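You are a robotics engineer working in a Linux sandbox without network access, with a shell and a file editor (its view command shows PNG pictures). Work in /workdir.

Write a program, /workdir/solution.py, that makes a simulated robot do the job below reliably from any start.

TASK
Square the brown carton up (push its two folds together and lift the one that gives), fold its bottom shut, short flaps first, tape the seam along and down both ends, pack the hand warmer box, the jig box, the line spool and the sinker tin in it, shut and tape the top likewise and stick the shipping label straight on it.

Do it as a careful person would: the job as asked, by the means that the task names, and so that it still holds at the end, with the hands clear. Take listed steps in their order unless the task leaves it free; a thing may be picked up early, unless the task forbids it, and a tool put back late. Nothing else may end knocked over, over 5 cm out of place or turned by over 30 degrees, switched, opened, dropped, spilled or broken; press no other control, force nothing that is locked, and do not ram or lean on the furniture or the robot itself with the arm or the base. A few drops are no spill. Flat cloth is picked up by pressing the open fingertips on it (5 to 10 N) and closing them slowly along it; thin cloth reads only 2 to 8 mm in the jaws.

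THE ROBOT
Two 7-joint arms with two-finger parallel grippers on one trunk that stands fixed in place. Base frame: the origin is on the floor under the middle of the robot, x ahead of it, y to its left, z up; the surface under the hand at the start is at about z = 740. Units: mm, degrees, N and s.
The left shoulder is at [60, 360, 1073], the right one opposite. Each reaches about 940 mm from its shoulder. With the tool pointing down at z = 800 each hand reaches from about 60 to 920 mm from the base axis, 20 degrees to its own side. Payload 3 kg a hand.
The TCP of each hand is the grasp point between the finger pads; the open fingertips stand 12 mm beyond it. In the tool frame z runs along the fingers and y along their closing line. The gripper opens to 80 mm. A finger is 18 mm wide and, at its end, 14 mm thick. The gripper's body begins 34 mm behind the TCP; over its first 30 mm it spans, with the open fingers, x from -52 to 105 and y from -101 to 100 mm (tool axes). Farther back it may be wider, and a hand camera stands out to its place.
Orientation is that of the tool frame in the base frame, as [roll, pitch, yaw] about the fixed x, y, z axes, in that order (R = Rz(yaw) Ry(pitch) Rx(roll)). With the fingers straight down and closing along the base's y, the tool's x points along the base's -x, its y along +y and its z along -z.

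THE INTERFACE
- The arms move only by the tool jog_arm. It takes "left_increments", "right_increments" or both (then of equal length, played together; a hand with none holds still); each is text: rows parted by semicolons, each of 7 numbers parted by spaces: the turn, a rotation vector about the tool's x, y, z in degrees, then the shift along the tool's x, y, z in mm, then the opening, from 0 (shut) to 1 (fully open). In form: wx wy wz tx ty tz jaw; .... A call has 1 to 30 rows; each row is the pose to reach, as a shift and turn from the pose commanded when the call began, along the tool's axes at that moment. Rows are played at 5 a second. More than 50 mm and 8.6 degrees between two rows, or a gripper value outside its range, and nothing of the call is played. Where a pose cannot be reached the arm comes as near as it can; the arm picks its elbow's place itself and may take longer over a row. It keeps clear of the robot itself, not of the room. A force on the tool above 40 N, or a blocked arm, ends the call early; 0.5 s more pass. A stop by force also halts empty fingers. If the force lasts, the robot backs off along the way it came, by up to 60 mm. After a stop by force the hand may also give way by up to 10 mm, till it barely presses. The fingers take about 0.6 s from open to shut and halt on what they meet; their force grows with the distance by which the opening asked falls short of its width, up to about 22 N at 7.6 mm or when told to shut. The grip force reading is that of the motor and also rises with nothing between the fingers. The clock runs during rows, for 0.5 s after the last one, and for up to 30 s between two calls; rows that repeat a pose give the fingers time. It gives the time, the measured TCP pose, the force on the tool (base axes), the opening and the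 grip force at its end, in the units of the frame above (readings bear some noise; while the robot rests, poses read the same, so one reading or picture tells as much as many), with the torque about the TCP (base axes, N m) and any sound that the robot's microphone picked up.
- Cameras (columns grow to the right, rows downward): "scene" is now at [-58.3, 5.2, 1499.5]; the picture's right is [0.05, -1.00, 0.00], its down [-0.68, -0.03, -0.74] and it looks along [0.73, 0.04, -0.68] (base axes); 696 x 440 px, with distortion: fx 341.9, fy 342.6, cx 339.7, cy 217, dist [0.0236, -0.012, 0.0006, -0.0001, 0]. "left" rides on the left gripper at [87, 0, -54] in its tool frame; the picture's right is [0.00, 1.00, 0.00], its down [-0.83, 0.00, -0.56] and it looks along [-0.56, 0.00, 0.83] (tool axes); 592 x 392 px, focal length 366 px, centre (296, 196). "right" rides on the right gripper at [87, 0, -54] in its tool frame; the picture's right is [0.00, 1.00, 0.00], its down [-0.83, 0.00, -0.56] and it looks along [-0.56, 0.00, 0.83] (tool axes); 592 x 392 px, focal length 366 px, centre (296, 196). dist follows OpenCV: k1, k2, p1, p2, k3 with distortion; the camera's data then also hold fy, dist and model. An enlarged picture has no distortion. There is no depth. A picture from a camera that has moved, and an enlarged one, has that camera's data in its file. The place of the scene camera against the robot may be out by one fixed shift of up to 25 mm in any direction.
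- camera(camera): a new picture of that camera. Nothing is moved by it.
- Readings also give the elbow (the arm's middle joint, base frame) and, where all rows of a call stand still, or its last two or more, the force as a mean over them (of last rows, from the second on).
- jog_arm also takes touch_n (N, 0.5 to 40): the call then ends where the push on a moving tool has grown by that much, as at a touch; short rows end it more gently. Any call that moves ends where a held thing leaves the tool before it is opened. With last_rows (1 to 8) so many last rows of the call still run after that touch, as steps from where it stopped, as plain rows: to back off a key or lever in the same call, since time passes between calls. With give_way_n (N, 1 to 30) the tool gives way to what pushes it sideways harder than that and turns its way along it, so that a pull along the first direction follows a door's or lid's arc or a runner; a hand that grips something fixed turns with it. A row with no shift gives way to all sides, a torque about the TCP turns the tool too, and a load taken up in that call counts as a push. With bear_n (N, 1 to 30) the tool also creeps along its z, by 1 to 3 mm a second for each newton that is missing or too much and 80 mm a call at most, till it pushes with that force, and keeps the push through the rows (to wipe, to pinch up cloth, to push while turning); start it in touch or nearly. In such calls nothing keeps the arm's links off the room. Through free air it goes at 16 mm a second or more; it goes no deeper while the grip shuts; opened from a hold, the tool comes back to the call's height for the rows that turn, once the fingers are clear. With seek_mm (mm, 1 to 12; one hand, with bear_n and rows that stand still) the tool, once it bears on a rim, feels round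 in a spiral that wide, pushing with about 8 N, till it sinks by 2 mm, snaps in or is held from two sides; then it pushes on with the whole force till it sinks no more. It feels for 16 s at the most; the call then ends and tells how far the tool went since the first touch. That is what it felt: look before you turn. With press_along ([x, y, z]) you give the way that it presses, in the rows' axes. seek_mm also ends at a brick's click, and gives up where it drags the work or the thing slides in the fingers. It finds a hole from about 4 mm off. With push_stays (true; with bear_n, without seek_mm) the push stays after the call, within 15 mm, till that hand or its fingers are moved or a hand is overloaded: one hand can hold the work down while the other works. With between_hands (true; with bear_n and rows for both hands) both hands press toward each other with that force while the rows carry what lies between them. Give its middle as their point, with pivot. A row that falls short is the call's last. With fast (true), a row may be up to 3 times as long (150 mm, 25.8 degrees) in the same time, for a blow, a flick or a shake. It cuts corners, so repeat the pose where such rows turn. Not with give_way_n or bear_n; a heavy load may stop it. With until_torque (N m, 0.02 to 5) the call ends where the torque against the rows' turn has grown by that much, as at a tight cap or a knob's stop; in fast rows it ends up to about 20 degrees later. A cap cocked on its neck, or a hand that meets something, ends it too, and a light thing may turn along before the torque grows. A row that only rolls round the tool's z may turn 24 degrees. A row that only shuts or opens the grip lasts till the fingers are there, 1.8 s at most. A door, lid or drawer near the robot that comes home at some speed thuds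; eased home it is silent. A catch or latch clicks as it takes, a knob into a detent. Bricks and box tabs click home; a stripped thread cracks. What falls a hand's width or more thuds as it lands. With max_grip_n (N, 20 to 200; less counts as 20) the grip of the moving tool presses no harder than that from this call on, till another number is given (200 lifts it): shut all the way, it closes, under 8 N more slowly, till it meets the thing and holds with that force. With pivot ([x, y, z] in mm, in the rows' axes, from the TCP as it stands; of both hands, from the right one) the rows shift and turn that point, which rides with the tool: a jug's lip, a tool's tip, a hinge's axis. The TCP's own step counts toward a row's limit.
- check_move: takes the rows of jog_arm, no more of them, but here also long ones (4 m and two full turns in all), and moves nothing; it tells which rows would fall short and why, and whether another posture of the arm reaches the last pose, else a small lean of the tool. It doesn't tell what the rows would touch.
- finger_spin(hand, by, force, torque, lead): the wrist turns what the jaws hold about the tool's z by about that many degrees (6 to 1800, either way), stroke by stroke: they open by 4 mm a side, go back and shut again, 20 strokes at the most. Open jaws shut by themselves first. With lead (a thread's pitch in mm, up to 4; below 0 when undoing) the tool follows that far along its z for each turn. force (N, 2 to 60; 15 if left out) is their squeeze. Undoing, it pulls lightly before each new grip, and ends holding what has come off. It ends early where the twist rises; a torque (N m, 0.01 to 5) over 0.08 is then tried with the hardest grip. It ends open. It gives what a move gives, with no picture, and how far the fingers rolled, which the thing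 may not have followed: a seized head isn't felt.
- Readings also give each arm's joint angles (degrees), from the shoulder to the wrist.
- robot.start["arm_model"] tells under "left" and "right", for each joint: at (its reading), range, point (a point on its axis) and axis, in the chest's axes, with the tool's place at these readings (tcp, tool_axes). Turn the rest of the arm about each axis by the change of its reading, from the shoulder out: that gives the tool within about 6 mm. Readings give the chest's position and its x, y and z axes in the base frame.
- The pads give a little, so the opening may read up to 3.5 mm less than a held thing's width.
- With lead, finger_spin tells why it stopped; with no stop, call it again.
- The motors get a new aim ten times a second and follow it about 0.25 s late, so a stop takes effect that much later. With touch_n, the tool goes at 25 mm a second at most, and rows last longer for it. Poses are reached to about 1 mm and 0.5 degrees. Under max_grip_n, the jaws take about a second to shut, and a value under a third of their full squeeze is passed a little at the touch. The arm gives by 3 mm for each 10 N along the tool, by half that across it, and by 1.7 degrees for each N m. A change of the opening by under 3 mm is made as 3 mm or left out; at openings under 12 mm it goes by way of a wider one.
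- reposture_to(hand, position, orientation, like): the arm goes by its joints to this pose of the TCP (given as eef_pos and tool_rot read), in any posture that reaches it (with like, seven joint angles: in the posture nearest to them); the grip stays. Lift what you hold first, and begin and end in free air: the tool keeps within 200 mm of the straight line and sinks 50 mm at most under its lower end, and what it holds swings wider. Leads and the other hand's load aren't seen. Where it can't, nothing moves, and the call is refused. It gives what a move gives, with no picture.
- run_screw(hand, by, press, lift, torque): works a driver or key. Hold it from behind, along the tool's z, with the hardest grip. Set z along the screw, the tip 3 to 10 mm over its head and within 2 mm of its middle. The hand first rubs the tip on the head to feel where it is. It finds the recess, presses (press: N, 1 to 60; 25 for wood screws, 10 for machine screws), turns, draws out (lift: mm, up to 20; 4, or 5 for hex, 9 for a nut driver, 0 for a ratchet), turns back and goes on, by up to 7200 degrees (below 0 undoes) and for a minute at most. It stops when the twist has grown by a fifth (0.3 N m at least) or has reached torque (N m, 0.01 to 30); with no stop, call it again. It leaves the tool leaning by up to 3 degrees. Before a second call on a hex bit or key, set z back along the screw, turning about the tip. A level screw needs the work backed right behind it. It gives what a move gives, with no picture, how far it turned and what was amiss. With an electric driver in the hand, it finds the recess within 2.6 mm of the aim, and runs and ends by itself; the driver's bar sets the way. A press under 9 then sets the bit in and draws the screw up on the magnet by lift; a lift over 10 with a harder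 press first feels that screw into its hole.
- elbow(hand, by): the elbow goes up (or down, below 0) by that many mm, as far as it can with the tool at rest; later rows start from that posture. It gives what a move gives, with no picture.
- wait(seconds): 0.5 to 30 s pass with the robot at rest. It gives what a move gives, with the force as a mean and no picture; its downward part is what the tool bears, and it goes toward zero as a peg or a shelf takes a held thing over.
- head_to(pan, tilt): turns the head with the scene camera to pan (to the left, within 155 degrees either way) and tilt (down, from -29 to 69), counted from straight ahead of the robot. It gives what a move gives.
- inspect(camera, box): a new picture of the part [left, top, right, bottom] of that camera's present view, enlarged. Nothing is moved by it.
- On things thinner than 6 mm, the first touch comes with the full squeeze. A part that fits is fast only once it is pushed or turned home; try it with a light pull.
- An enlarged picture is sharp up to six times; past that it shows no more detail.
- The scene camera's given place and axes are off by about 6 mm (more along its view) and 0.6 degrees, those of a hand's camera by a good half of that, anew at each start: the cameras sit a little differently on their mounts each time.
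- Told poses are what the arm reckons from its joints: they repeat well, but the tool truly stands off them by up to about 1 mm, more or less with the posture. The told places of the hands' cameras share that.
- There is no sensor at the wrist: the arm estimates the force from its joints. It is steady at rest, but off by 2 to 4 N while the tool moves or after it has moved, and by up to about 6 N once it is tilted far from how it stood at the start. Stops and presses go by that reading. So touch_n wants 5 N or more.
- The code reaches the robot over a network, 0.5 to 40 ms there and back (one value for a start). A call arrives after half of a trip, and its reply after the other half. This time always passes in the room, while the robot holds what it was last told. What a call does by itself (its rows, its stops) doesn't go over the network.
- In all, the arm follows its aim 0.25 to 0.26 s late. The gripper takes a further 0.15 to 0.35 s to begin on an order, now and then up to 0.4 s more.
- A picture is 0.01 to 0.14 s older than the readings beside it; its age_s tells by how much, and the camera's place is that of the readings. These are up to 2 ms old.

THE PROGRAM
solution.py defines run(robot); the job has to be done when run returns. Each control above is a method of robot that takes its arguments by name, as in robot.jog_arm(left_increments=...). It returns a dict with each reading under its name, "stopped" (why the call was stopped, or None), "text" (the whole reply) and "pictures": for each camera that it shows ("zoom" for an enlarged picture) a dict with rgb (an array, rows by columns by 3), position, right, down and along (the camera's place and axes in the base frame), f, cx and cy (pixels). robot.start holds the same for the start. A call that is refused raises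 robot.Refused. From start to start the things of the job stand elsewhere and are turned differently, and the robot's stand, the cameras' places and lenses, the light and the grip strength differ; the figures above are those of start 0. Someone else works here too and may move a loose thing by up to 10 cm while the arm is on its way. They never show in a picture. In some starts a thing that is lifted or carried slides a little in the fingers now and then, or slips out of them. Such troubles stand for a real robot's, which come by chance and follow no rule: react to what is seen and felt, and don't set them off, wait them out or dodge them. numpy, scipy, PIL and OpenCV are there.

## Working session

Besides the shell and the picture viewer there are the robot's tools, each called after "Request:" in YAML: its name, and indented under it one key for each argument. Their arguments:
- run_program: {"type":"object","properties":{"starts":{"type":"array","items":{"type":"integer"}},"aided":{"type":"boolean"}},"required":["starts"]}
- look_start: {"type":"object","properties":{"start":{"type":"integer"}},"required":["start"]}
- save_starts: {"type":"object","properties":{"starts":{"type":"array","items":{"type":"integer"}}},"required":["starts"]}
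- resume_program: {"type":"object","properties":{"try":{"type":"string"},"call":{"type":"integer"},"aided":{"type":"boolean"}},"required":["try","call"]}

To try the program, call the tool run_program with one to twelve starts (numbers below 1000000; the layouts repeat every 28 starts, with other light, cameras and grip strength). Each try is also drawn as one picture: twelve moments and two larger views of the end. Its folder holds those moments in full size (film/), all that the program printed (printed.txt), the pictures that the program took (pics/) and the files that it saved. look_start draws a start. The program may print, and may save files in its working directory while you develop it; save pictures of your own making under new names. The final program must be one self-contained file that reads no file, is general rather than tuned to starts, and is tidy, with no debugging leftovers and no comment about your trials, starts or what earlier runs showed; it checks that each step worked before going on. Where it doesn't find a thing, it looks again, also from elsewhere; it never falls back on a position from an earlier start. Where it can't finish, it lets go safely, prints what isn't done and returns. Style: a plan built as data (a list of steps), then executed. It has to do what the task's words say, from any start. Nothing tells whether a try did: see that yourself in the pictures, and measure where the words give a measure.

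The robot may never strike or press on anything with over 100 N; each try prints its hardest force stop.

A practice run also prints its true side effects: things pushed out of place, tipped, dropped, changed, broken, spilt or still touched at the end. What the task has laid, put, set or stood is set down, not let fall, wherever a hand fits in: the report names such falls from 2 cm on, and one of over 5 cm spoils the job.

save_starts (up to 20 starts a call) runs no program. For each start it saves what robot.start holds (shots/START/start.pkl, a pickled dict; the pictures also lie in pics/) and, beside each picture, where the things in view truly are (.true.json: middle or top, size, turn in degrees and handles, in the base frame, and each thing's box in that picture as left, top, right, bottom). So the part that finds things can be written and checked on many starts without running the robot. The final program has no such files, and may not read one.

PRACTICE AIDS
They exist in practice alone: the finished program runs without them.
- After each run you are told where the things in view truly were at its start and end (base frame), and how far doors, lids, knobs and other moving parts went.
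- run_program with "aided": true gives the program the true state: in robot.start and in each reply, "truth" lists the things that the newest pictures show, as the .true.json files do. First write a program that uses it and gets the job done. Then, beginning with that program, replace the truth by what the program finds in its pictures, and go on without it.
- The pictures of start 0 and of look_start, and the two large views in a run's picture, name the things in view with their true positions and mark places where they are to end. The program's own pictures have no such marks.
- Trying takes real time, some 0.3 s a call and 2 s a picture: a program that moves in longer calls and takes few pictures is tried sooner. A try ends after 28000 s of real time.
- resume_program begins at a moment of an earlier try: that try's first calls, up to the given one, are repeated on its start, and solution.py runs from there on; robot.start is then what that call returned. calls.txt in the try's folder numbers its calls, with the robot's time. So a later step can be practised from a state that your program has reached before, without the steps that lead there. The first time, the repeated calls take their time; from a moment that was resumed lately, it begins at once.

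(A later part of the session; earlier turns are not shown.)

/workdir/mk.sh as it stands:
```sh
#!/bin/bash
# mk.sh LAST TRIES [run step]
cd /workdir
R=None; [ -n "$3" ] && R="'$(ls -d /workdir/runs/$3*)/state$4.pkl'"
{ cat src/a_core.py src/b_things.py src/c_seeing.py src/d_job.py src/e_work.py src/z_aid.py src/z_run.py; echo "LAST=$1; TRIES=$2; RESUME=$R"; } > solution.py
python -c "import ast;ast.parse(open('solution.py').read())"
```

```bash
cd /workdir; cat src/c_seeing.py
```

```text
# ---------------------------------------------------------------- seeing

# Ranges of hue, saturation and value, once the picture is tinted so that the table has its colour.
TABLE_COLOUR = vec(98, 135, 124)
COLOURS = {
    "table": ((149, 178), (0.18, 0.42), (0.14, 0.85)),
    "card": ((25, 41), (0.30, 0.64), (0.14, 1.0)),
    "amber": ((27, 40), (0.64, 1.0), (0.2, 1.0)),
    "orange": ((13, 28), (0.58, 1.0), (0.25, 9.0)),
    "red": ((-20, 12), (0.33, 1.0), (0.2, 9.0)),
    "yellow": ((42, 64), (0.45, 1.0), (0.25, 9.0)),
    "green": ((95, 143), (0.2, 1.0), (0.12, 9.0)),
    "blue": ((200, 235), (0.38, 1.0), (0.15, 1.0)),
    "white": ((-60, 300), (0.0, 0.24), (0.68, 9.0)),
    "dark": ((-60, 300), (0.0, 0.17), (0.0, 0.33))}


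class View:
    """A picture sorted into colours, with the place of its camera."""

    def __init__(self, camera, picture, tint):
        self.camera, self.f = camera, picture["f"]
        self.centre = vec(picture["cx"], picture["cy"])
        self.told = Pose(vec(*picture["position"]),
                         np.column_stack([picture[axis] for axis in ("right", "down", "along")]))
        self.correct(np.zeros(6))
        rgb = cv2.GaussianBlur(np.float32(picture["rgb"]) / 255, (0, 0), 0.8)
        self.size = vec(rgb.shape[1], rgb.shape[0])
        hue, saturation, value = cv2.split(cv2.cvtColor(rgb, cv2.COLOR_RGB2HSV))
        teal = (hue > 135) & (hue < 200) & (saturation > 0.17) & (saturation < 0.45) & (value > 0.25)
        if tint is None or teal.mean() > 0.2:
            tint = TABLE_COLOUR / 255 / np.median(rgb[teal], 0) if teal.any() else np.ones(3)
        self.tint = tint
        self.hsv = cv2.cvtColor(rgb * np.float32(tint), cv2.COLOR_RGB2HSV)
        self.hsv[..., 0] = (self.hsv[..., 0] + 60) % 360 - 60

    def correct(self, error):
        """Takes the camera to be shifted and turned so from where it is told to be."""
        self.p = self.told.p + self.told.R @ error[:3]
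        self.R = self.told.R @ Rotation.from_rotvec(error[3:], degrees=True).as_matrix()

    def hide(self, centres, radii):
        """Blanks out what balls cover."""
        depths = self.depth(centres)
        for pixel, depth, radius in zip(self.project(centres), depths, radii):
            if depth > radius + 15:
                cv2.circle(self.hsv, tuple(np.int32(pixel).tolist()), int(self.f * (radius + 2) / depth),
                           (0, -1, -1), -1)

    def mask(self, *colours):
        return np.any([cv2.inRange(self.hsv, *np.float32(COLOURS[colour]).T.copy()) > 0
                       for colour in colours], 0)

    def depth(self, points):
        return (points - self.p) @ self.R[:, 2]

    def project(self, points):
        local = (points - self.p) @ self.R
        return self.centre + self.f * local[..., :2] / np.maximum(local[..., 2:], 5)

    def shows(self, point, border=0):
        pixel = self.project(point)
        return self.depth(point) > 30 and (pixel > border).all() and (pixel < self.size - border).all()

    def on_level(self, pixels, z):
        """Where the rays of pixels meet a level plane."""
        rays = ((pixels - self.centre) / self.f) @ self.R[:, :2].T + self.R[:, 2]
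        return self.p + rays * (z - self.p[2]) / np.minimum(rays[..., 2:], -1e-3)

    def blobs(self, colours, z, least):
        """Middles, on a level, of the patches of these colours, the largest first."""
        count, _, stats, middles = cv2.connectedComponentsWithStats(np.uint8(self.mask(*colours)))
        points = self.on_level(middles[1:] + 0.5, z)
        areas = stats[1:, cv2.CC_STAT_AREA] * (self.depth(points) / self.f) ** 2
        return [points[k] for k in np.argsort(-areas) if areas[k] > least]


class Looks(NamedTuple):
    """The colours of a thing, and those that can only be beside it."""
    own: tuple
    beside: tuple = ("table",)


class Canvas:
    """The part of a view round some points, on which outlines are drawn and scored."""

    def __init__(self, view, looks, points, border, grain):
        self.view = view
        pixel = max(view.depth(points.mean(0)), 30) / view.f
        pixels = view.project(points)
        self.low = np.clip(pixels.min(0) - border / pixel, 0, view.size - 2).astype(int)
        high = np.clip(pixels.max(0) + border / pixel, self.low + 2, view.size).astype(int)
        size = np.maximum(np.round((high - self.low) * min(1, pixel / grain)), 2).astype(int)
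        self.scale = size / (high - self.low)
        self.area = pixel ** 2 / self.scale.prod()
        self.own, self.beside = (
            cv2.resize(np.float32(view.mask(*colours)[self.low[1]:high[1], self.low[0]:high[0]]),
                       tuple(size.tolist()), interpolation=cv2.INTER_AREA) for colours in looks)
        self.weights = cv2.GaussianBlur(self.own - self.beside, (0, 0), 1.0).ravel() * self.area / 255

    def draw(self, solids):
        pixels = (self.view.project(np.concatenate(solids)) - self.low) * self.scale - 0.5
        pixels = np.int32(np.clip(pixels, -2000, 2000) * 16)
        cover, first = np.zeros(self.own.shape, np.uint8), 0
        for solid in solids:
            cv2.fillConvexPoly(cover, cv2.convexHull(pixels[first:first + len(solid)]), 255, cv2.LINE_AA, 4)
            first += len(solid)
        return cover

    def tally(self, solids):
        """Areas: in all, of the own colours and of the wrong ones within the outline."""
        inside = cv2.erode(self.draw(solids), np.ones((3, 3), np.uint8)) > 200
        return vec(inside.sum(), self.own[inside].sum(), self.beside[inside].sum()) * self.area


class Fit(NamedTuple):
    """Values of a model; the shares of its outline that show its own colours and wrong ones."""
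    values: np.ndarray
    score: float
    seen: float
    wrong: float


def fit(views, looks, model, starts, steps, grain, stiffness=0.0):
    """The values for which the outline of model(values), a list of convex solids, fits the views best.

    The search goes from coarse to fine; stiffness draws each value toward that of the first start."""
    steps, prior = vec(*steps), vec(*starts[0])
    starts = [vec(*start) for start in starts]
    for coarseness, keep in ((3.0, 4), (1.0, 1)):
        points = np.concatenate([solid for start in starts for solid in model(start)])
        canvases = [Canvas(view, looks, points, 30 * coarseness, grain * coarseness) for view in views]

        def loss(values):
            solids = model(values)
            return (np.sum(stiffness * ((values - prior) / steps) ** 2)
                    - sum(canvas.weights @ canvas.draw(solids).ravel() for canvas in canvases))

        def descend(start, reach):
            simplex = np.vstack([np.zeros(len(steps)), np.eye(len(steps))]) * reach
            found = minimize(lambda shift: loss(start + shift * steps), simplex[0], method="Nelder-Mead",
                             options=dict(initial_simplex=simplex, xatol=0.02 * coarseness, fatol=math.inf))
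            return start + found.x * steps

        starts = [descend(descend(start, coarseness), -coarseness / 2)
                  for start in sorted(starts, key=loss)[:keep]]
        starts = [min(starts, key=loss)]
    area, own, wrong = sum(canvas.tally(model(starts[0])) for canvas in canvases)
    return Fit(starts[0], -loss(starts[0]), own / max(area, 1), wrong / max(area, 1))


def block(low, high):
    return np.array(list(itertools.product(*zip(low, high))), float)


def drum(x, y, radius, low, high):
    ring = [(x + radius * cosd(angle), y + radius * sind(angle)) for angle in range(0, 360, 15)]
    return np.array([(*point, z) for point in ring for z in (low, high)])


def set_at(solids, p, R):
    return [p + solid @ R.T for solid in solids]


def yawed(angle):
    return np.array([[cosd(angle), -sind(angle), 0], [sind(angle), cosd(angle), 0], [0, 0, 1]])


def item_solids(item):
    half = vec(item.length, item.width, item.height) / 2
    return [drum(0, 0, half[0], -half[2], half[2]) if item.round else block(-half, half)]


def slab(ends, reach, normal):
    """A piece of card: its inner face goes by reach from the edge between ends."""
    face = np.vstack([ends, ends + reach])
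    return np.vstack([face, face + normal * 3.5])


def carton_solids(upper, lower, corner=90.0):
    """Walls and flaps of the standing carton; flap angles go far, left, near, right, inward from upright."""
    slant = vec(150 * cosd(corner), -150 * sind(corner), 0)
    edges = [X * along + slant * side / 2 for along, side in ((100, 1), (-100, 1), (-100, -1), (100, -1))]
    solids = []
    for k, (start, end) in enumerate([(0, 1), (3, 0), (2, 3), (1, 2)]):
        ends = np.array([edges[start], edges[end]])
        out = heading(bearing(ends[1] - ends[0]) + 90)
        crease = (SHORT_CREASE if k % 2 else LONG_CREASE) * Z
        solids.append(slab(ends - LONG_CREASE * Z, 2 * LONG_CREASE * Z, out))
        for sign, angle in ((1, upper[k]), (-1, lower[k])):
            solids.append(slab(ends + crease * sign, (Z * sign * cosd(angle) - out * sind(angle)) * FLAP,
                               Z * sign * sind(angle) + out * cosd(angle)))
    return solids


def carton_model(z, lower, values):
    """The carton at x, y, yaw, with the angle of its corners and of its four upper flaps."""
    x, y, yaw, corner, *upper = values
    solids = carton_solids(upper, [lower] * 4, corner)
    if z != LYING:
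        return set_at(solids, vec(x, y, z), yawed(yaw))
    middle = vec(x, y, TABLE + 3.5 + 75 * sind(corner)) - heading(yaw) * 75 * cosd(corner)
    return set_at(solids, middle, yawed(yaw) @ vec((1, 0, 0), (0, 0, -1), (0, 1, 0)))


class Kind(NamedTuple):
    """A rigid thing as the cameras see it: its middle's height, and where its colour is thickest."""
    solids: list
    looks: Looks
    z: float
    turns: range = range(1)
    patch: np.ndarray = np.zeros(3)


GUN, FEEDER, LABEL, CARTON = "tape gun", "label feeder", "shipping label", "carton"
CARD = Looks(("card",))
KINDS = {name: Kind(item_solids(item), Looks((item.colour,)), TABLE + item.height / 2,
                    range(1) if item.round else range(0, 180, 30)) for name, item in ITEMS.items()}
KINDS[GUN] = Kind([block((-153, -28.5, -16), (-24, -8, 11)), drum(36, 8.7, 36, 22, 23)],
                  Looks(("blue",), ("table", "amber")), TABLE + 29, range(0, 360, 20), vec(36, 8.7, 23))
KINDS[FEEDER] = Kind([block((-59, -60, -37.5), (59, 60, 37.5))], Looks(("dark",)), TABLE + 37.5, range(0, 90, 20))
KINDS[LABEL] = Kind([block((-LABEL_LENGTH / 2, -LABEL_WIDTH / 2, 0), (LABEL_LENGTH / 2, LABEL_WIDTH / 2, 0))],
                    Looks(("white",), ("table", "dark")), LABEL_HEIGHT, range(0, 360, 90))


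def fit_kind(views, kind, spots):
    """The place of a rigid thing, searched from the given ones; None if it doesn't show there."""
    def model(values):
        return set_at(kind.solids, vec(values[0], values[1], kind.z), yawed(values[2]))
    if not spots or not views:
        return None
    found = fit(views, kind.looks, model, [(*spot.p[:2], spot.yaw) for spot in spots], (5, 5, 4), 1.0, (0, 0, 0.2))
    if found.wrong > 0.07 or found.seen < 0.08:
        return None
    return Spot(vec(*found.values[:2], kind.z), found.values[2])


def table_outline(view):
    """The table's top, a little short of its edges."""
    contours, _ = cv2.findContours(np.uint8(view.mask("table")), cv2.RETR_EXTERNAL, cv2.CHAIN_APPROX_SIMPLE)
    pixels = cv2.convexHull(max(contours, key=cv2.contourArea))[:, 0] + 0.5
    points = view.on_level(pixels, TABLE)
    return np.float32(points[:, :2] + (14, 0))


def leaflet_box(view):
    """The leaflet's board: it leans back from the longest edge where white stands on the table."""
    rows, columns = np.nonzero(view.mask("white")[:-4] & view.mask("table")[4:])
    points = view.on_level(np.column_stack([columns, rows + 2.0]), TABLE)
    best = (0, 0, None)
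    for yaw in range(-40, 41):
        ahead = points @ heading(yaw)
        for offset in np.unique(np.round(ahead / 8)) * 8:
            near = np.abs(ahead - offset) < 8
            best = max(best, (near.sum(), yaw, near), key=lambda line: line[0])
    count, yaw, near = best
    if count < 150:
        return []
    low, high = np.percentile(points[near] @ rot(Z, yaw), (4, 96), axis=0)
    R = rot(Z, yaw) @ rot(Y, 17)
    return [Box(rot(Z, yaw) @ (low + high) / 2 + R @ vec(20, 0, 200), R, vec(25, (high - low)[1] / 2 + 25, 200))]


def camera_errors(sightings):
    """Errors of the cameras' places and the things' places that best explain (view, name, point) sightings."""
    cameras = sorted({view.camera for view, _, _ in sightings})
    names = sorted({name for _, name, _ in sightings})
    pixels = [view.project(point) for view, _, point in sightings]
    places = np.array([np.median([point for _, seen, point in sightings if seen == name], 0) for name in names])
    spread = np.concatenate([[15] * 3 + [0.5] * 3 if camera == "scene" else [3] * 3 + [0.3] * 3
                             for camera in cameras])

    def misses(values):
        errors, shifts = values[:len(spread)].reshape(-1, 6), values[len(spread):].reshape(-1, 2)
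        found = [values[:len(spread)] / spread]
        for (view, name, _), pixel in zip(sightings, pixels):
            view.correct(errors[cameras.index(view.camera)])
            k = names.index(name)
            found.append((view.on_level(pixel, places[k, 2]) - places[k])[:2] - shifts[k])
        return np.concatenate(found)

    values = np.zeros(len(spread) + 2 * len(names))
    for loss in ("linear", "soft_l1", "cauchy"):
        values = least_squares(misses, values, loss=loss, f_scale=1.5).x
    misses(values)
    return dict(zip(cameras, values[:len(spread)].reshape(-1, 6)))


class Eyes:
    """Takes pictures and turns them into views."""

    def __init__(self, mover):
        self.mover, self.robot = mover, mover.robot
        self.errors = {camera: np.zeros(6) for camera in ("scene", *HANDS)}
        self.frames = {camera: View(camera, self.robot.start["pictures"][camera], None) for camera in self.errors}

    def view(self, camera, picture):
        view = View(camera, picture, self.frames[camera].tint)
        view.correct(self.errors[camera])
        for hand in HANDS:
            centres, radii = ARMS[hand].balls(self.mover.joints(hand), hand_balls(self.mover.gap(hand) / 80))
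            view.hide(centres[0], radii)
        return view

    def whole(self, camera):
        self.frames[camera] = self.view(camera, self.robot.camera(camera=camera)["pictures"][camera])
        return self.frames[camera]

    def turn_head(self, pan, tilt):
        self.mover.note(self.robot.head_to(pan=pan, tilt=tilt))
        self.whole("scene")

    def frame_now(self, camera):
        """The camera's whole view as it stands now, without a new picture."""
        view = copy.copy(self.frames[camera])
        if camera in HANDS:
            hand = self.mover.measured(camera)
            view.p, view.R = hand.p + hand.R @ CAMERA.p, hand.R @ CAMERA.R
        return view

    def zoom(self, camera, point, radius):
        """An enlarged view of a ball round a point."""
        view = self.frame_now(camera)
        half = np.clip(radius * view.f / max(view.depth(point), 30), 40, None) * vec(1.3, 1)
        half = np.minimum(half, view.size / 2)
        middle = np.clip(view.project(point), half, view.size - half)
        box = [int(value) for value in (*(middle - half), *(middle + half))]
        return self.view(camera, self.robot.inspect(camera=camera, box=box)["pictures"]["zoom"])

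    def look(self, point, radius, cameras=("scene", *HANDS)):
        """Views of a place from those cameras that face it."""
        return [self.zoom(camera, point, radius) for camera in cameras
                if self.frame_now(camera).shows(point, 10)]
```

```bash
cd /workdir; cat src/d_job.py src/z_aid.py src/z_run.py; cat dev/ed.py
```

```text
# ---------------------------------------------------------------- knowing where things are

class Form(NamedTuple):
    """How the carton is: its middle's height, its corners' angle and its upper flaps' angles."""
    z: float
    corner: float = 90.0
    long: float = 0.0
    short: float = 0.0


FLAT = Form(LYING, 2.0)
TABLE_MIDDLE = vec(720, -180, TABLE)


class Bench:
    """The things on the table, kept up to date by looking."""

    def __init__(self, robot):
        self.mover = Mover(robot)
        self.eyes = Eyes(self.mover)
        self.table = None
        self.spots = {}
        self.carton, self.form, self.flaps = None, FLAT, np.zeros(4)
        self.expected = FLAT

    def on_table(self, point):
        """How far a point is from the table's edges."""
        return cv2.pointPolygonTest(self.table, (float(point[0]), float(point[1])), True)

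    @staticmethod
    def boxes(name, spot):
        if name in ITEMS:
            return item_boxes(ITEMS[name], spot)
        return {GUN: gun_boxes, FEEDER: feeder_boxes, LABEL: label_boxes}[name](spot)

    def note(self, name, spot):
        self.spots[name] = spot
        self.mover.obstacles[name] = self.boxes(name, spot)

    def forget(self, name):
        self.spots.pop(name, None)
        self.mover.obstacles.pop(name, None)

    def locate(self, name, views):
        """Finds a thing where it was, or else anywhere in the views; False if they don't show it."""
        kind = KINDS[name]
        if name == LABEL:
            feeder = self.spots[FEEDER]
            guesses = [Spot(feeder.p - heading(feeder.yaw + turn) * 26, feeder.yaw + turn)
                       for turn in (0, 90, 180, 270)]
        else:
            patches = [point for view in views
                       for point in view.blobs(kind.looks.own, kind.z + kind.patch[2], 150)[:12]
                       if self.on_table(point) > 0]
            guesses = [Spot(point - yawed(yaw) @ kind.patch, yaw) for point in patches[:6] for yaw in kind.turns]
        spot = fit_kind(views, kind, ([self.spots[name]] if name in self.spots else []) + guesses)
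        if spot:
            before = self.spots.get(name, spot).yaw
            self.note(name, spot._replace(yaw=before + wrap(spot.yaw - before, kind.turns.stop)))
        return bool(spot)

    def outlooks(self):
        """Views of the table from the head, and then from the hands above it."""
        self.mover.park(*HANDS)
        yield [self.eyes.zoom("scene", TABLE_MIDDLE, 480)]
        for y in (200, 0, -250, -550):
            hand = HANDS[y < -100]
            for x in (760, 560):
                self.mover.begin(**{hand: [look_pose(vec(x, y, TABLE), 0, 450, 30)]})
                yield [self.eyes.whole(hand)]

    def find(self, name):
        if not any(self.locate(name, views) for views in self.outlooks()):
            raise Trouble("the %s is nowhere to be seen" % name)

    def glance(self):
        """Notes the things that have been moved since they were last seen."""
        views = [self.eyes.zoom("scene", TABLE_MIDDLE, 480)]
        for name, spot in list(self.spots.items()):
            if self.locate(name, views) and np.linalg.norm(self.spots[name].p - spot.p) < 6:
                self.note(name, spot)

    def fit_carton(self, views, form, spots, firm=0.0):
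        flaps = self.flaps if form == self.form else [form.long, form.short] * 2
        loose = form.z != LYING and form.long < 80
        stiffness = (firm, firm, firm, 5 if form.z == LYING else 200) + (15 if loose else 2000,) * 4
        return fit(views, CARD, lambda values: carton_model(form.z, 90 * (form.z == UPRIGHT), values),
                   [(*spot.p[:2], spot.yaw, form.corner, *flaps) for spot in spots],
                   (5, 5, 2, 2, 5, 5, 5, 5), 1.5, stiffness)

    def note_carton(self, form, values):
        x, y, yaw, corner, *flaps = values
        self.carton = Spot(vec(x, y, form.z), wrap(yaw - 100, 180) + 100)
        self.form, self.flaps = form._replace(corner=corner), vec(*flaps)
        self.expected = self.form
        points = np.concatenate(carton_model(form.z, 90 * (form.z == UPRIGHT), values))
        self.block_carton(points)

    def block_carton(self, points):
        R = yawed(self.carton.yaw)
        low, high = (points @ R).min(0), (points @ R).max(0)
        self.mover.obstacles[CARTON] = [Box(R @ (low + high) / 2, R, (high - low) / 2)]

    def expect(self, form, spot=None):
        """Tells what the next move is to make of the carton."""
        self.expected, self.heading_for = form, (spot or self.carton).level(form.z)

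    def arrive(self):
        """Takes it that the move did so, till the next look."""
        spot, form = self.heading_for, self.expected
        points = carton_model(form.z, 90 * (form.z == UPRIGHT), (*spot.p[:2], spot.yaw, form.corner,
                                                               *[form.long, form.short] * 2))
        before, self.carton = self.carton, spot
        self.block_carton(np.concatenate(points))
        self.carton = before

    def see_carton(self):
        """Measures the carton, with the hands out of the way, as it was or as it was to become."""
        self.mover.park(*HANDS)
        spots = [self.heading_for, self.carton]
        views = self.eyes.look((spots[0].p + spots[1].p) / 2 + Z * 30, 260)
        found, form = max(((self.fit_carton(views, form, spots), form) for form in {self.form, self.expected}),
                          key=lambda pair: pair[0].score)
        if found.wrong > 0.05 or found.seen < 0.5:
            raise Trouble("the carton isn't as it should be")
        self.note_carton(form, found.values)
        self.heading_for = self.carton
        return views

    def carton_unmoved(self):
        views = self.eyes.look(self.carton.p + Z * 30, 260)
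        x, y, yaw, *_ = self.fit_carton(views, self.form, [self.carton], 30).values
        return math.dist((x, y), self.carton.p[:2]) < 9 and abs(yaw - self.carton.yaw) < 4

    def find_flat_carton(self, views):
        guesses = [Spot(point + heading(yaw) * 75, yaw) for point in views[0].blobs(CARD.own, TABLE, 20000)
                   if self.on_table(point) > 50 for yaw in (70, 90, 110)]
        found = guesses and self.fit_carton(views, FLAT, guesses)
        if found and found.wrong < 0.05 and found.seen > 0.6:
            self.note_carton(FLAT, found.values)
            self.heading_for = self.carton
        return self.carton is not None

    def survey(self):
        """Finds everything, and learns how the cameras truly sit from seeing it from several sides."""
        mover, eyes = self.mover, self.eyes
        mover.obstacles["unseen"] = [standing_box(TABLE_MIDDLE, 0, 700, 1400, 90),
                                     standing_box(TABLE_MIDDLE + X * 360, 0, 300, 1400, 380)]
        mover.park(*HANDS)
        eyes.turn_head(-6, 44)
        views = [eyes.zoom("scene", TABLE_MIDDLE, 480)]
        self.table = table_outline(views[0])
        for name in KINDS:
            if not self.locate(name, views):
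                self.find(name)
        if not (self.find_flat_carton(views) or any(map(self.find_flat_carton, self.outlooks()))):
            raise Trouble("the carton is nowhere to be seen")
        mover.obstacles["leaflet"] = leaflet_box(views[0])
        del mover.obstacles["unseen"]
        items = np.mean([self.spots[name].p for name in ITEMS], 0)
        flat, gun = self.carton.at(-75).copy(), self.spots[GUN].p
        flat[2] = TABLE
        views += [eyes.zoom("scene", point, 220) for point in (items, flat, gun)]
        for hand, target, yaws in (("left", 0.7 * items + 0.3 * flat, (60, -80)),
                                   ("right", 0.8 * flat + 0.2 * items, (80, -60)), ("right", gun, (0,))):
            for yaw in yaws:
                poses = [look_pose(target, yaw * share) for share in (1, 0.7, 0.4, 0)]
                pose = next((pose for pose in poses if mover.choose(**{hand: [pose]})[0] > 10), poses[-1])
                mover.begin(**{hand: [pose.opened(1.0)]})
                views.append(eyes.whole(hand))
            if hand == "left":
                mover.park(hand)
        eyes.errors.update(camera_errors([(view, *seen) for view in views for seen in self.sightings(view)]))
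        for view in views:
            view.correct(eyes.errors[view.camera])
        self.table = table_outline(views[0])
        mover.obstacles["leaflet"] = leaflet_box(views[0])
        for name, spot in list(self.spots.items()):
            self.locate(name, [view for view in views if view.shows(spot.p, 30)])
        self.note_carton(FLAT, self.fit_carton(views, FLAT, [self.carton]).values)

    def sightings(self, view):
        """Names and seeming places of the things that a view shows well."""
        for name, spot in self.spots.items():
            corners = np.vstack([box.corners() for box in self.boxes(name, spot)])
            if name != FEEDER and all(view.shows(corner) for corner in corners):
                seen = fit_kind([view], KINDS[name], [spot])
                if seen:
                    yield name, seen.p
        if np.mean([view.shows(corner) for corner in flat_box(self.carton).corners()]) > 0.7:
            found = self.fit_carton([view], FLAT, [self.carton])
            if found.wrong < 0.05:
                yield CARTON, vec(*found.values[:2], TABLE + 5)


# ---- development only
class Log:
    STD=('time','left_','right_','left joints','right joints','chest','head pan','stops so far')
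    def __init__(s,robot):
        s._r=robot; s.start=robot.start; s.Refused=robot.Refused; s.f=open('log.txt','w'); s.n=0; s.truth={}; s.hist=[]; s.head=None; s.see(robot.start)
    def see(s,r):
        if 'truth' in r:
            t=r['truth']; t=t['things'] if isinstance(t,dict) else t
            s.truth.update({x['name']:x for x in t}); s.now={x['name']:x for x in t}; s.hist.append((s.n,s.now))
    def recent(s):
        return {k:v for n,T in s.hist if n>s.n-3 for k,v in T.items()}
    def say(s,*a): s.f.write('# '+' '.join(str(x) for x in a)+'\n'); s.f.flush()
    def __getattr__(s,k):
        fn=getattr(s._r,k)
        def call(**kw):
            try: r=fn(**kw)
            except s.Refused as e:
                s.say('REFUSED',k,str(e)[:200]); raise
            s.n+=1; s.see(r)
            if k=='camera' and kw['camera']=='scene': s.head=r['pictures']['scene']
            f=lambda v,k=1:','.join('%.0f'%(x*k) for x in v)
            st=' '.join('%s %s F%s g%.0f'%(h[0].upper(),f(r[h+'_eef_pos']),f(r[h+'_contact_force']),r[h+'_finger_gap']) for h in ('left','right')) if 'left_eef_pos' in r else ''
            ex=''
            if k=='reposture_to': ex='%s q%s d%.0f'%(kw['hand'][0],f(kw['like']),np.abs(vec(*r[kw['hand']+'_joint angles'])-kw['like']).max())
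            elif k=='jog_arm': ex=' '.join('%s%d q%s'%(h[0],kw[h+'_increments'].count(';')+1,f(r[h+'_joint angles'])) for h in HANDS if h+'_increments' in kw)
            else: ex=str(kw)
            s.f.write('%d t%.0f %s %s | %s | %s\n'%(s.n,r.get('time',0),k[:3],ex,st,' / '.join(l for l in r['text'].split('\n') if not l.startswith(s.STD))[:260])); s.f.flush()
            return r
        return call
def st(m,tag=''):
    r=m.last; f=lambda v,k=1:','.join('%.0f'%(x*k) for x in v)
    print(tag,'#%d'%m.robot.n,*['%s %s F%s g%.1f'%(h[0].upper(),f(r[h+'_eef_pos']),f(r[h+'_contact_force']),r[h+'_finger_gap']) for h in HANDS],*[h[7:] for h in m.heard]); m.heard.clear()
def angles(T):
    out=[]
    for k,v in T.items():
        if 'now' in v and abs(v['now'])>1.5 and 'wall' not in k: out.append('%s=%.0f'%(''.join(w[0] for w in k.split()[2:]),v['now']))
    if 'brown carton inside' in T: out.append('in=%d,%d,%d/%d'%(*T['brown carton inside'].get('top'),T['brown carton inside'].get('yaw')))
    return ' '.join(sorted(out))
def dproj(pic,P):
    d=np.asarray(P,float)-vec(*pic['position']); z=d@vec(*pic['along'])
    return pic['cx']+pic['f']*(d@vec(*pic['right']))/z,pic['cy']+pic['f']*(d@vec(*pic['down']))/z
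def peek(m,P,half=200):
    if not hasattr(m,'pic0'): m.pic0=m.robot.camera(camera='scene')['pictures']['scene']
    pic=m.pic0; u,v=dproj(pic,P); w=half*pic['f']/np.linalg.norm(P-vec(*pic['position'])); h=w*.64
    m.robot.inspect(camera='scene',box=[int(u-w),int(v-h),int(u+w),int(v+h)]); return m.robot.now

import pickle,traceback,time,os
TN={GUN:'blue tape gun'}
class Dev(Job):
    def note(s,name,spot):
        Job.note(s,name,spot); t=s.mover.robot.now.get(TN.get(name,name)) if "now" in s.mover.robot.__dict__ else None
        if t: s.mover.robot.say('SEEN',name,(spot.p-t['centre']).round(1),round(wrap(spot.yaw-t['yaw']-90*(name in(LABEL,FEEDER)),KINDS[name].turns.stop),1))
    def note_carton(s,form,values):
        Job.note_carton(s,form,values); T=s.mover.robot.recent(); e=''
        t=T.get('brown carton')
        if t:
            o=vec(*t['centre']); a=Spot(o,t['yaw']%180)
            if form.z!=LYING: o=o+a.across*76.75*np.sign((s.carton.p-o)@a.across)
            e='err %s %.1f'%((s.carton.p-o)[:2].round(1),wrap(s.carton.yaw-a.yaw,180))
        msg='  C %s %s'%(' '.join('%.0f'%v for v in values),e)+' '+angles(T)
        s.mover.robot.say(msg); print(msg)
KEEP=('table','spots','carton','form','flaps','expected','heading_for','site','gun_home','reserved','held','grasp')
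def dump(v):
    if isinstance(v,tuple) and hasattr(v,'_fields'): return ('NT',type(v).__name__,[dump(x) for x in v])
    if isinstance(v,dict): return {k:dump(x) for k,x in v.items()}
    if isinstance(v,list): return [dump(x) for x in v]
    return v
def undump(v):
    if isinstance(v,tuple) and len(v)==3 and isinstance(v[0],str) and v[0]=='NT': return globals()[v[1]](*[undump(x) for x in v[2]])
    if isinstance(v,dict): return {k:undump(x) for k,x in v.items()}
    if isinstance(v,list): return [undump(x) for x in v]
    return v
def run(robot):
    r=Log(robot); first=0
    if RESUME:
        S=undump(pickle.load(open(RESUME,'rb'))); first=S['k']; r.n=S['n']
        r.start=dict(robot.start,pictures=S['pics'])
    job=Dev(r)
    if RESUME:
        job.__dict__.update(S['job']); job.mover.obstacles=S['obs']; job.mover.load=S['load']; job.mover.aim=S['aim']; job.eyes.errors=S['err']
        job.eyes.frames['scene']=View('scene',S['head'],None); job.eyes.frames['scene'].correct(S['err']['scene']); r.head=S['head']
    for k,(title,action,*args) in enumerate(PLAN):
        if k<first: continue
        pickle.dump(dump(dict(k=k,n=r.n,job={a:getattr(job,a,None) for a in KEEP},obs=job.mover.obstacles,load=job.mover.load,aim=job.mover.aim,err=job.eyes.errors,pics=r.start['pictures'],head=r.head)),open('state%d.pkl'%k,'wb'))
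        if k>LAST: break
        r.say('STEP',k,title); t0=time.time(); n0=r.n
        for attempt in range(TRIES):
            try:
                if attempt: job.recover()
                action(job,*args); break
            except (Trouble,robot.Refused) as e: print('  TROUBLE #%d'%r.n,title,e); r.say('TROUBLE',e)
            except Exception: print(traceback.format_exc()[-700:]); return
        else: return
        print(k,title,'@%d'%n0,'%.0fs'%(time.time()-t0),*sorted(set(h[7:] for h in job.mover.heard)),*([job.site.p[:2],round(job.site.yaw)] if k==1 else [])); job.mover.heard.clear()
def edit(path,*pairs):
    path='/workdir/src/'+path+'.py'; s=open(path).read()
    for a,b in pairs:
        assert s.count(a)==1,(s.count(a),a)
        s=s.replace(a,b)
    open(path,'w').write(s)
def cut(path,start,end,new=''):
    path='/workdir/src/'+path+'.py'; s=open(path).read()
    assert s.count(start)==1,(s.count(start),start)
    i=s.index(start); j=s.index(end,i+1) if end else len(s)
    open(path,'w').write(s[:i]+new+s[j:])
```

```bash
cd /workdir; cat src/e_work.py
```

```text
# ---------------------------------------------------------------- the work

SHORT_SPREAD, LONG_SPREAD = 80.0, 88.0


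def work_scripts(site):
    """What the hands are to do at the place where the carton stands."""
    inverted, upright = site.level(INVERTED), site.level(UPRIGHT)
    scripts = [long_flaps_script(upright, -52), short_flaps_script(upright, -46),
               long_flaps_script(inverted), short_flaps_script(inverted),
               spread_script(upright, True, LONG_SPREAD), spread_script(upright, False, SHORT_SPREAD)]
    scripts += [packing_script(upright, item) for item in ITEMS.values()]
    return scripts + [tape_start_script(carton, GUN_GRASP) + tape_run_script(carton, GUN_GRASP)
                      for carton in (upright, inverted)]


def carried(start, end):
    """Balls for the ground that the carton passes over."""
    return np.vstack([footprint(standing_box(start.toward(end, share).p, start.toward(end, share).yaw, 207, 200, 0))
                      for share in (0, 0.5, 1)])


class Job(Bench):
    """The steps of the job. Each checks what it did, and can be tried again after Trouble."""

    def __init__(self, robot):
        super().__init__(robot)
        self.site = self.gun_home = None
        self.offset = 0
        self.reserved = np.zeros((0, 4))
        self.held = dict.fromkeys(HANDS)
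        self.grasp = GUN_GRASP

    # ---- choosing places

    def margin(self, *scripts, enough=-math.inf):
        """The least margin of reach in the scripts; it stops at the first that hasn't enough."""
        least = math.inf
        for script in scripts:
            least = min(least, self.mover.choose(**outline(script))[0])
            if least < enough:
                break
        return least

    def fixtures(self):
        return [box for name in (FEEDER, LABEL, "leaflet") for box in self.mover.obstacles.get(name, ())]

    def first_fit(self, options, assess, enough, tries):
        """The first option that assess gives enough, else the best of those tried; None is no try."""
        obstacles = self.mover.obstacles
        self.mover.obstacles = {name: obstacles.get(name, []) for name in (FEEDER, LABEL, "leaflet")}
        best = (-8, None)
        for option in options:
            worth = assess(option)
            if worth is not None:
                best, tries = max(best, (worth, option), key=lambda pair: pair[0]), tries - 1
                if worth >= enough or not tries:
                    break
        self.mover.obstacles = obstacles
        return best

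    def lying_place(self, carton, tries=12):
        """Margin and place for the carton to lie, half way through being turned over."""
        def assess(spot):
            scripts = tumble_script(carton.level(INVERTED), spot), stand_script(spot, self.site.level(UPRIGHT))
            room = gap_to(np.vstack([*map(sweep, scripts), carried(carton, spot)]), self.fixtures())
            if room > 8 and self.on_table(spot.p) > 70:
                return self.margin(*scripts, enough=-8)

        shifts = sorted(itertools.product(range(-50, 71, 30), range(-120, 61, 35)),
                        key=lambda shift: math.dist(shift, (25, -40)))
        return self.first_fit([Spot(carton.p + vec(*shift, 0), yaw).level(LYING)
                               for shift in shifts for yaw in (95,)], assess, 8, tries)

    def choose_site(self):
        """Picks where the carton is to stand, and reserves the room that the work will take."""
        model = np.vstack([*map(sweep, work_scripts(Spot(np.zeros(3), 0))),
                           footprint(standing_box((0, 0), 0, 230, 180, 0))])
        model = model[model[:, 2] - model[:, 3] < TABLE + 130]

        def assess(site):
            if self.on_table(site.p) < 105 or gap_to(placed(model, site.p, yawed(site.yaw)), self.fixtures()) < 12:
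                return None
            self.site = site
            stand = stand_script(self.carton, site.level(INVERTED))
            margin = self.margin(*work_scripts(site), stand, enough=0)
            return margin if margin < 0 else min(margin, self.lying_place(site, 5)[0])

        def awkwardness(site):
            x, y, _ = site.p
            return math.hypot((x - 590) / 60, (y + 60) / 80, max(0, 135 - self.on_table(site.p)) / 20)

        sites = [Spot(vec(x, y, 0), np.interp(x, [590, 680], [118, 125]))
                 for x in range(530, 701, 15) for y in range(-160, 41, 20)]
        self.site = self.first_fit(sorted(sites, key=awkwardness), assess, 5, 25)[1]
        lying = self.site and self.lying_place(self.site)[1]
        if not lying:
            raise Trouble("there is no place to work on the carton")
        self.gun_home = self.spots[GUN]
        self.reserved = np.vstack([
            placed(model, self.site.p, yawed(self.site.yaw)), carried(self.carton, self.site),
            sweep(tumble_script(self.site.level(INVERTED), lying)), carried(self.site, lying),
            footprint(lying_box(lying)), footprint(carton_box(self.site.level(UPRIGHT), spread=75))])

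    def free_spot(self, name, avoid):
        """A near place for a thing that is out of the way and leaves room for the fingers."""
        now = self.spots.get(name) or Spot(self.mover.aim[self.hand_for(name)].p, 0).level(KINDS[name].z)
        others = [(box, 75 if key in ITEMS else 125) for key, boxes in self.mover.obstacles.items()
                  if key not in (name, CARTON) for box in boxes]
        shoulder = ARMS[self.hand_for(name)].shoulder
        yaws = (self.gun_home.yaw,) if name == GUN else (0, 90)
        spots = [Spot(vec(x, y, now.p[2]), yaw) for x in range(400, 881, 20) for y in range(-860, 501, 20)
                 for yaw in yaws if 380 < math.dist((x, y), shoulder[:2]) < 770]
        for spot in sorted(spots, key=lambda spot: math.dist(spot.p, now.p)):
            boxes = self.boxes(name, spot)
            if (all(box.distance(spot.p) > room for box, room in others) and gap_to(avoid, boxes) > 15
                    and all(self.on_table(corner) > 15 for box in boxes for corner in box.corners())):
                return spot
        raise Trouble("there is no free place for the %s" % name)

    # ---- taking and putting

    @staticmethod
    def hand_for(name):
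        return "right" if name == GUN else "left"

    def grasps(self, name, spot, rolls=(0,)):
        if name == GUN:
            return [gun_grasp_pose(spot, self.grasp).opened(0.6)]
        item = ITEMS[name]
        return [item_grasp(item, spot, turn, roll) for roll in rolls
                for turn in range(0, 360, 30 if item.round else 180)]

    def best_grasp(self, name, poses):
        """Worth and index of the pose with room for the hand, within easy reach, and upright if it can be."""
        hand, boxes = self.hand_for(name), self.mover.boxes(ignore=(name,))
        worths = [min(gap_to(placed(hand_balls(pose.jaw), pose.p, pose.R), boxes), 8) * 3
                  - 50 * abs(pose.R[2, 1]) - angle_between(pose.R, DOWN) / 30 for pose in poses]
        return max((worths[k] + min(self.mover.choose(**{hand: [poses[k].raised(130), poses[k]]})[0], 15), k)
                   for k in np.argsort(worths)[::-1][:8])

    def holds(self, hand):
        name = self.held[hand]
        width = 22 if name == GUN else ITEMS[name].width if name in ITEMS else 0
        return abs(self.mover.gap(hand) - width) < 6

    def check_hold(self, hand):
        if not self.holds(hand):
            raise Trouble("the %s isn't in the fingers" % self.held[hand])

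    def take(self, name):
        mover, hand = self.mover, self.hand_for(name)
        if self.held[hand] == name:
            return
        if name not in self.spots:
            self.find(name)
        self.grasp, rolls = GUN_GRASP, (0, -9, 9, -16, 16)
        for _ in range(4):
            spot = self.spots[name]
            choice = self.best_grasp(name, self.grasps(name, spot, rolls))[1]
            grasp = self.grasps(name, spot, rolls)[choice]
            mover.begin(**{hand: [grasp.raised(170 if name == GUN else 130), grasp]})
            if not self.locate(name, [self.eyes.whole(hand)]):
                self.find(name)
            elif math.dist(self.spots[name].p, spot.p) < 12 and abs(self.spots[name].yaw - spot.yaw) < 12:
                break
        else:
            raise Trouble("the %s doesn't stay where it is" % name)
        grasp = self.grasps(name, self.spots[name], rolls)[choice]
        mover.move(**{hand: [grasp.raised(100), grasp.raised(40)]}, step=30)
        if mover.move(**{hand: [grasp]}, touch=9):
            raise Trouble("a finger came down on something beside the %s" % name)
        mover.grip(**{hand: 0.0})
        self.held[hand] = name
        self.check_hold(hand)
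        self.forget(name)
        mover.load[hand] = gun_load(self.grasp) if name == GUN else item_load(ITEMS[name])
        mover.shift(hand, Z * 30, step=8)
        mover.shift(hand, Z * 100, step=25)
        self.check_hold(hand)

    def let_go(self, hand, jaw):
        self.mover.grip(**{hand: jaw})
        self.held[hand] = self.mover.load[hand] = None

    def put(self, name, spot):
        mover, hand = self.mover, self.hand_for(name)
        poses = self.grasps(name, spot)
        pose = poses[self.best_grasp(name, poses)[1]]
        shut = pose.opened(0.0)
        mover.begin(**{hand: [shut.raised(130), shut]})
        self.check_hold(hand)
        mover.move(**{hand: [shut.raised(30)]}, step=25)
        mover.move(**{hand: [shut.raised(-1)]}, touch=8)
        self.let_go(hand, pose.jaw)
        self.note(name, spot)
        mover.shift(hand, Z * 40, step=15)
        mover.shift(hand, Z * (130 if name == GUN else 90))
        if not self.locate(name, [self.eyes.whole(hand)]) or math.dist(self.spots[name].p, spot.p) > 25:
            raise Trouble("the %s isn't where it was put" % name)

    def make_room(self, *balls):
        """Moves loose things out of the given room, and out of the room that is reserved."""
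        avoid = np.vstack([self.reserved, *balls])
        for _ in range(8):
            names = [name for name in (*ITEMS, GUN) if name in self.spots
                     and gap_to(avoid, self.mover.obstacles[name]) < 5]
            if not names:
                return
            name = max(names, key=lambda name: self.best_grasp(name, self.grasps(name, self.spots[name]))[0])
            self.take(name)
            self.put(name, self.free_spot(name, np.vstack([avoid, footprint(self.mover.obstacles[CARTON][0])])))
        raise Trouble("things keep getting in the way")

    # ---- the carton

    def ready(self, script_for, form=None, spot=None):
        """Brings the hands to the start of a script and sees that the carton is still there."""
        for _ in range(3):
            script = script_for(self.carton)
            self.mover.begin(**outline(script))
            if self.carton_unmoved():
                self.expect(form or self.form, spot)
                return script[1:]
            self.see_carton()
        raise Trouble("the carton doesn't stay where it is")

    def rework(self, script_for, form=None, spot=None):
        """Plays a script on the carton, and looks at what came of it."""
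        self.make_room(sweep(script_for(self.carton)))
        self.mover.perform(self.ready(script_for, form, spot), True)
        self.arrive()
        self.see_carton()

    def square_up(self):
        def script_for(flat):
            flat = flat.level(TABLE)
            return approach_folds(flat, offset, first) + raise_fold(flat, flat, offset, first)

        def worth(offset):
            script = approach_folds(flat, offset, first) + raise_fold(flat, flat, offset, first)
            return (min(self.margin(script), 6) + offset / 15
                    + 4 * (gap_to(sweep(script), self.mover.obstacles[GUN]) > 5))

        if self.form.corner > 80:
            return
        flat, first = self.carton.level(TABLE), self.form.corner * (self.form.corner > 8)
        offset = max((0, -15, -30), key=worth)
        self.make_room(sweep(script_for(self.carton)), footprint(flat_box(self.carton)))
        script = self.ready(script_for, Form(LYING))
        flat = self.carton.level(TABLE)
        self.mover.perform(script[:3], True)
        if not self.mover.shift("right", flat.along * 28, touch=6, step=4):
            raise Trouble("the fingers missed the carton's folds")
        travel = (self.mover.aim["right"].p - fold_lift(flat, offset, first).p) @ flat.along
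        self.mover.perform(raise_fold(flat, flat._replace(p=flat.at(travel + 9)), offset, first), True)
        self.arrive()
        self.see_carton()
        if not 80 < self.form.corner < 100:
            raise Trouble("the carton's corners are at %.0f degrees" % self.form.corner)

    def stand(self, z):
        if self.form.z == LYING:
            site = self.site.level(z)
            self.make_room(carried(self.carton, site))
            self.rework(lambda carton: stand_script(carton, site), Form(z), site)
        if self.form.z != z:
            raise Trouble("the carton doesn't stand")

    def lay_down(self):
        if self.form.z == INVERTED:
            self.centre()
            spot = self.lying_place(self.carton)[1]
            if not spot:
                raise Trouble("there is no place to lay the carton")
            self.make_room(carried(self.carton, spot), footprint(lying_box(spot)))
            self.rework(lambda carton: tumble_script(carton, spot), Form(LYING, 90, 90, 90), spot)
        if self.form.z != LYING:
            raise Trouble("the carton doesn't lie on its side")

    def slide(self, spot):
        spot, lean = spot.level(self.form.z), 45 if self.flaps[1::2].min() > 60 else 70
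        self.make_room(carried(self.carton, spot))
        self.rework(lambda carton: slide_script(carton, spot, lean), spot=spot)

    def centre(self):
        """Slides the carton back to its place if it has strayed and the hands can do so."""
        site = self.site.level(self.form.z)
        strayed = math.dist(self.carton.p, site.p) > 22 or abs(self.carton.yaw - site.yaw) > 6
        if strayed and self.flaps[1::2].min() > 60 and self.margin(slide_script(self.carton, site, 45)) > 0:
            self.slide(site)

    def spread(self, long):
        kind, angles = ("long", slice(0, 4, 2)) if long else ("short", slice(1, 4, 2))
        most = LONG_SPREAD if long else SHORT_SPREAD
        if self.flaps[angles].max() > -33:
            self.rework(lambda carton: spread_script(carton, long, most), self.form._replace(**{kind: -0.57 * most}))
        if self.flaps[angles].max() > -33:
            raise Trouble("the %s flaps don't stay apart" % kind)

    def fold(self, long):
        kind, angles = ("long", slice(0, 4, 2)) if long else ("short", slice(1, 4, 2))
        script, rest, least = (long_flaps_script, 52, 35) if long else (short_flaps_script, 87, 65)
        if self.flaps[angles].min() < least:
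            self.centre()
            first = min(self.flaps[angles].min(), 0)
            self.rework(lambda carton: script(carton, first), self.form._replace(**{kind: rest}))
        if self.flaps[angles].min() < least:
            raise Trouble("the %s flaps don't stay folded" % kind)

    def tape(self, gun_to_home):
        mover = self.mover
        if self.held["right"] is None:
            self.centre()
            place = self.spots.get(GUN)
            self.take(GUN)
        script = self.ready(lambda carton: tape_start_script(carton, self.grasp) + tape_run_script(carton, self.grasp),
                            self.form._replace(long=90, short=90))
        self.check_hold("right")
        mover.perform(script[:4], True)
        hand = mover.measured("right")
        roller = hand.p + hand.R @ self.grasp.R.T @ (ROLLER - self.grasp.p)
        carton = self.carton._replace(p=self.carton.at((roller - self.carton.p) @ self.carton.along + END))
        mover.perform(tape_run_script(carton, self.grasp), True)
        self.arrive()
        mover.park("left")
        self.put(GUN, self.gun_home if gun_to_home else place)
        self.see_carton()
        if self.form.long < 80:
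            raise Trouble("the tape doesn't hold the flaps down")

    def is_inside(self, name):
        self.mover.begin(left=[look_pose(self.carton.p, self.carton.yaw - 90, 330, 12)])
        view = self.eyes.whole("left")
        rows, columns = np.nonzero(view.mask(ITEMS[name].colour))
        points = view.on_level(np.column_stack([columns, rows]), TABLE + 30)
        inside = standing_box(self.carton.p, self.carton.yaw, 200, 150, 100).distance(points) == 0
        return inside.sum() * (view.depth(self.carton.p - Z * 25) / view.f) ** 2 > 150

    def pack(self, name):
        mover, item = self.mover, ITEMS[name]
        if name not in self.spots and self.held["left"] != name and self.is_inside(name):
            return
        self.take(name)
        script = self.ready(lambda carton: packing_script(carton, item))
        self.check_hold("left")
        mover.perform(script[:-1], True)
        mover.move(**script[-1])
        if mover.measured("left").p[2] - packing_pose(self.carton, item).p[2] > 14:
            raise Trouble("the hand doesn't get down into the carton")
        self.let_go("left", (item.width + 12) / 80)
        mover.shift("left", Z * 50, step=12)
        mover.shift("left", Z * 80)
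        inside = self.is_inside(name)
        self.see_carton()
        if not inside:
            raise Trouble("the %s isn't in the carton" % name)

    # ---- the label

    def label_place(self):
        """Where the carton is to stand for its label, and on which side the left hand's camera goes."""
        def assess(option):
            spot, side = option
            peel, lay = peel_script(self.spots[LABEL], side), lay_script(spot, side) + dab_script(spot)
            moved = [slide_script(self.carton, spot, 45)] if spot is not self.carton else []
            body = np.vstack([*map(sweep, [lay] + moved), carried(self.carton, spot)[-99:]])
            if (gap_to(sweep(peel), [carton_box(spot, 3)]) > 12 and self.on_table(spot.p) > 100
                    and gap_to(body, self.fixtures()) > 0):
                return self.margin(peel, lay, *moved, enough=0)

        spots = [Spot(self.carton.p + vec(x, y, 0), yaw) for x in range(-60, 61, 30) for y in range(-240, 181, 30)
                 for yaw in (110, 95)]
        spots.sort(key=lambda spot: math.dist(spot.p, self.carton.p) + abs(spot.yaw - self.carton.yaw))
        option = self.first_fit(itertools.product([self.carton] + spots, (1, -1)), assess, 8, 30)[1]
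        if not option:
            raise Trouble("there is no room to take the label")
        return option

    def stick_label(self):
        mover = self.mover
        for _ in range(3):
            label = self.spots[LABEL]
            spot, side = self.label_place()
            if spot is not self.carton:
                self.slide(spot)
            mover.begin(left=[look_pose(label.p, label.yaw, 260, 20).opened(1.0)])
            views = [self.eyes.whole("left")]
            if not (self.locate(FEEDER, views) and self.locate(LABEL, views)):
                self.find(FEEDER)
                self.find(LABEL)
            elif math.dist(label.p, self.spots[LABEL].p) < 10:
                break
        mover.perform(peel_script(self.spots[LABEL], side))
        self.forget(LABEL)
        mover.load["left"] = rod((0, 0, 20), (0, 0, 90), 40)
        script = self.ready(lambda carton: lay_script(carton, side))
        mover.perform(script, True)
        mover.load["left"] = None
        mover.perform(dab_script(self.carton), True)
        self.see_carton()

    # ---- after trouble

    def recover(self):
        """Gets the hands clear, and looks at everything anew."""
        mover = self.mover
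        for hand in HANDS:
            if self.held[hand] and not self.holds(hand):
                self.forget(self.held[hand])
                self.held[hand] = mover.load[hand] = None
            if not self.held[hand] and mover.aim[hand].jaw < 0.3:
                mover.grip(**{hand: 0.5})
            if mover.aim[hand].p[2] < TABLE + 300:
                mover.move(**{hand: [mover.aim[hand].backed(15).raised(15), mover.aim[hand].backed(30).raised(130)]},
                           step=20)
        self.see_carton()
        self.glance()


PLAN = [
    ("find the things", Job.survey),
    ("choose a place to work", Job.choose_site),
    ("square the carton up", Job.square_up),
    ("stand it bottom up", Job.stand, INVERTED),
    ("fold the short bottom flaps", Job.fold, False),
    ("fold the long bottom flaps", Job.fold, True),
    ("tape the bottom", Job.tape, False),
    ("lay it on its side", Job.lay_down),
    ("stand it upright", Job.stand, UPRIGHT),
    ("bend the short top flaps apart", Job.spread, False),
    ("bend the long top flaps apart", Job.spread, True),
    *[("pack the " + name, Job.pack, name) for name in ITEMS],
    ("fold the short top flaps", Job.fold, False),
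    ("fold the long top flaps", Job.fold, True),
    ("tape the top", Job.tape, True),
    ("stick the label on", Job.stick_label)]
```

```bash
cd /workdir; ./mk.sh 99 1; tail -3 solution.py
```

```text
        else: return
        print(k,title,'@%d'%n0,'%.0fs'%(time.time()-t0),*sorted(set(h[7:] for h in job.mover.heard)),*([job.site.p[:2],round(job.site.yaw)] if k==1 else [])); job.mover.heard.clear()
LAST=99; TRIES=1; RESUME=None
```

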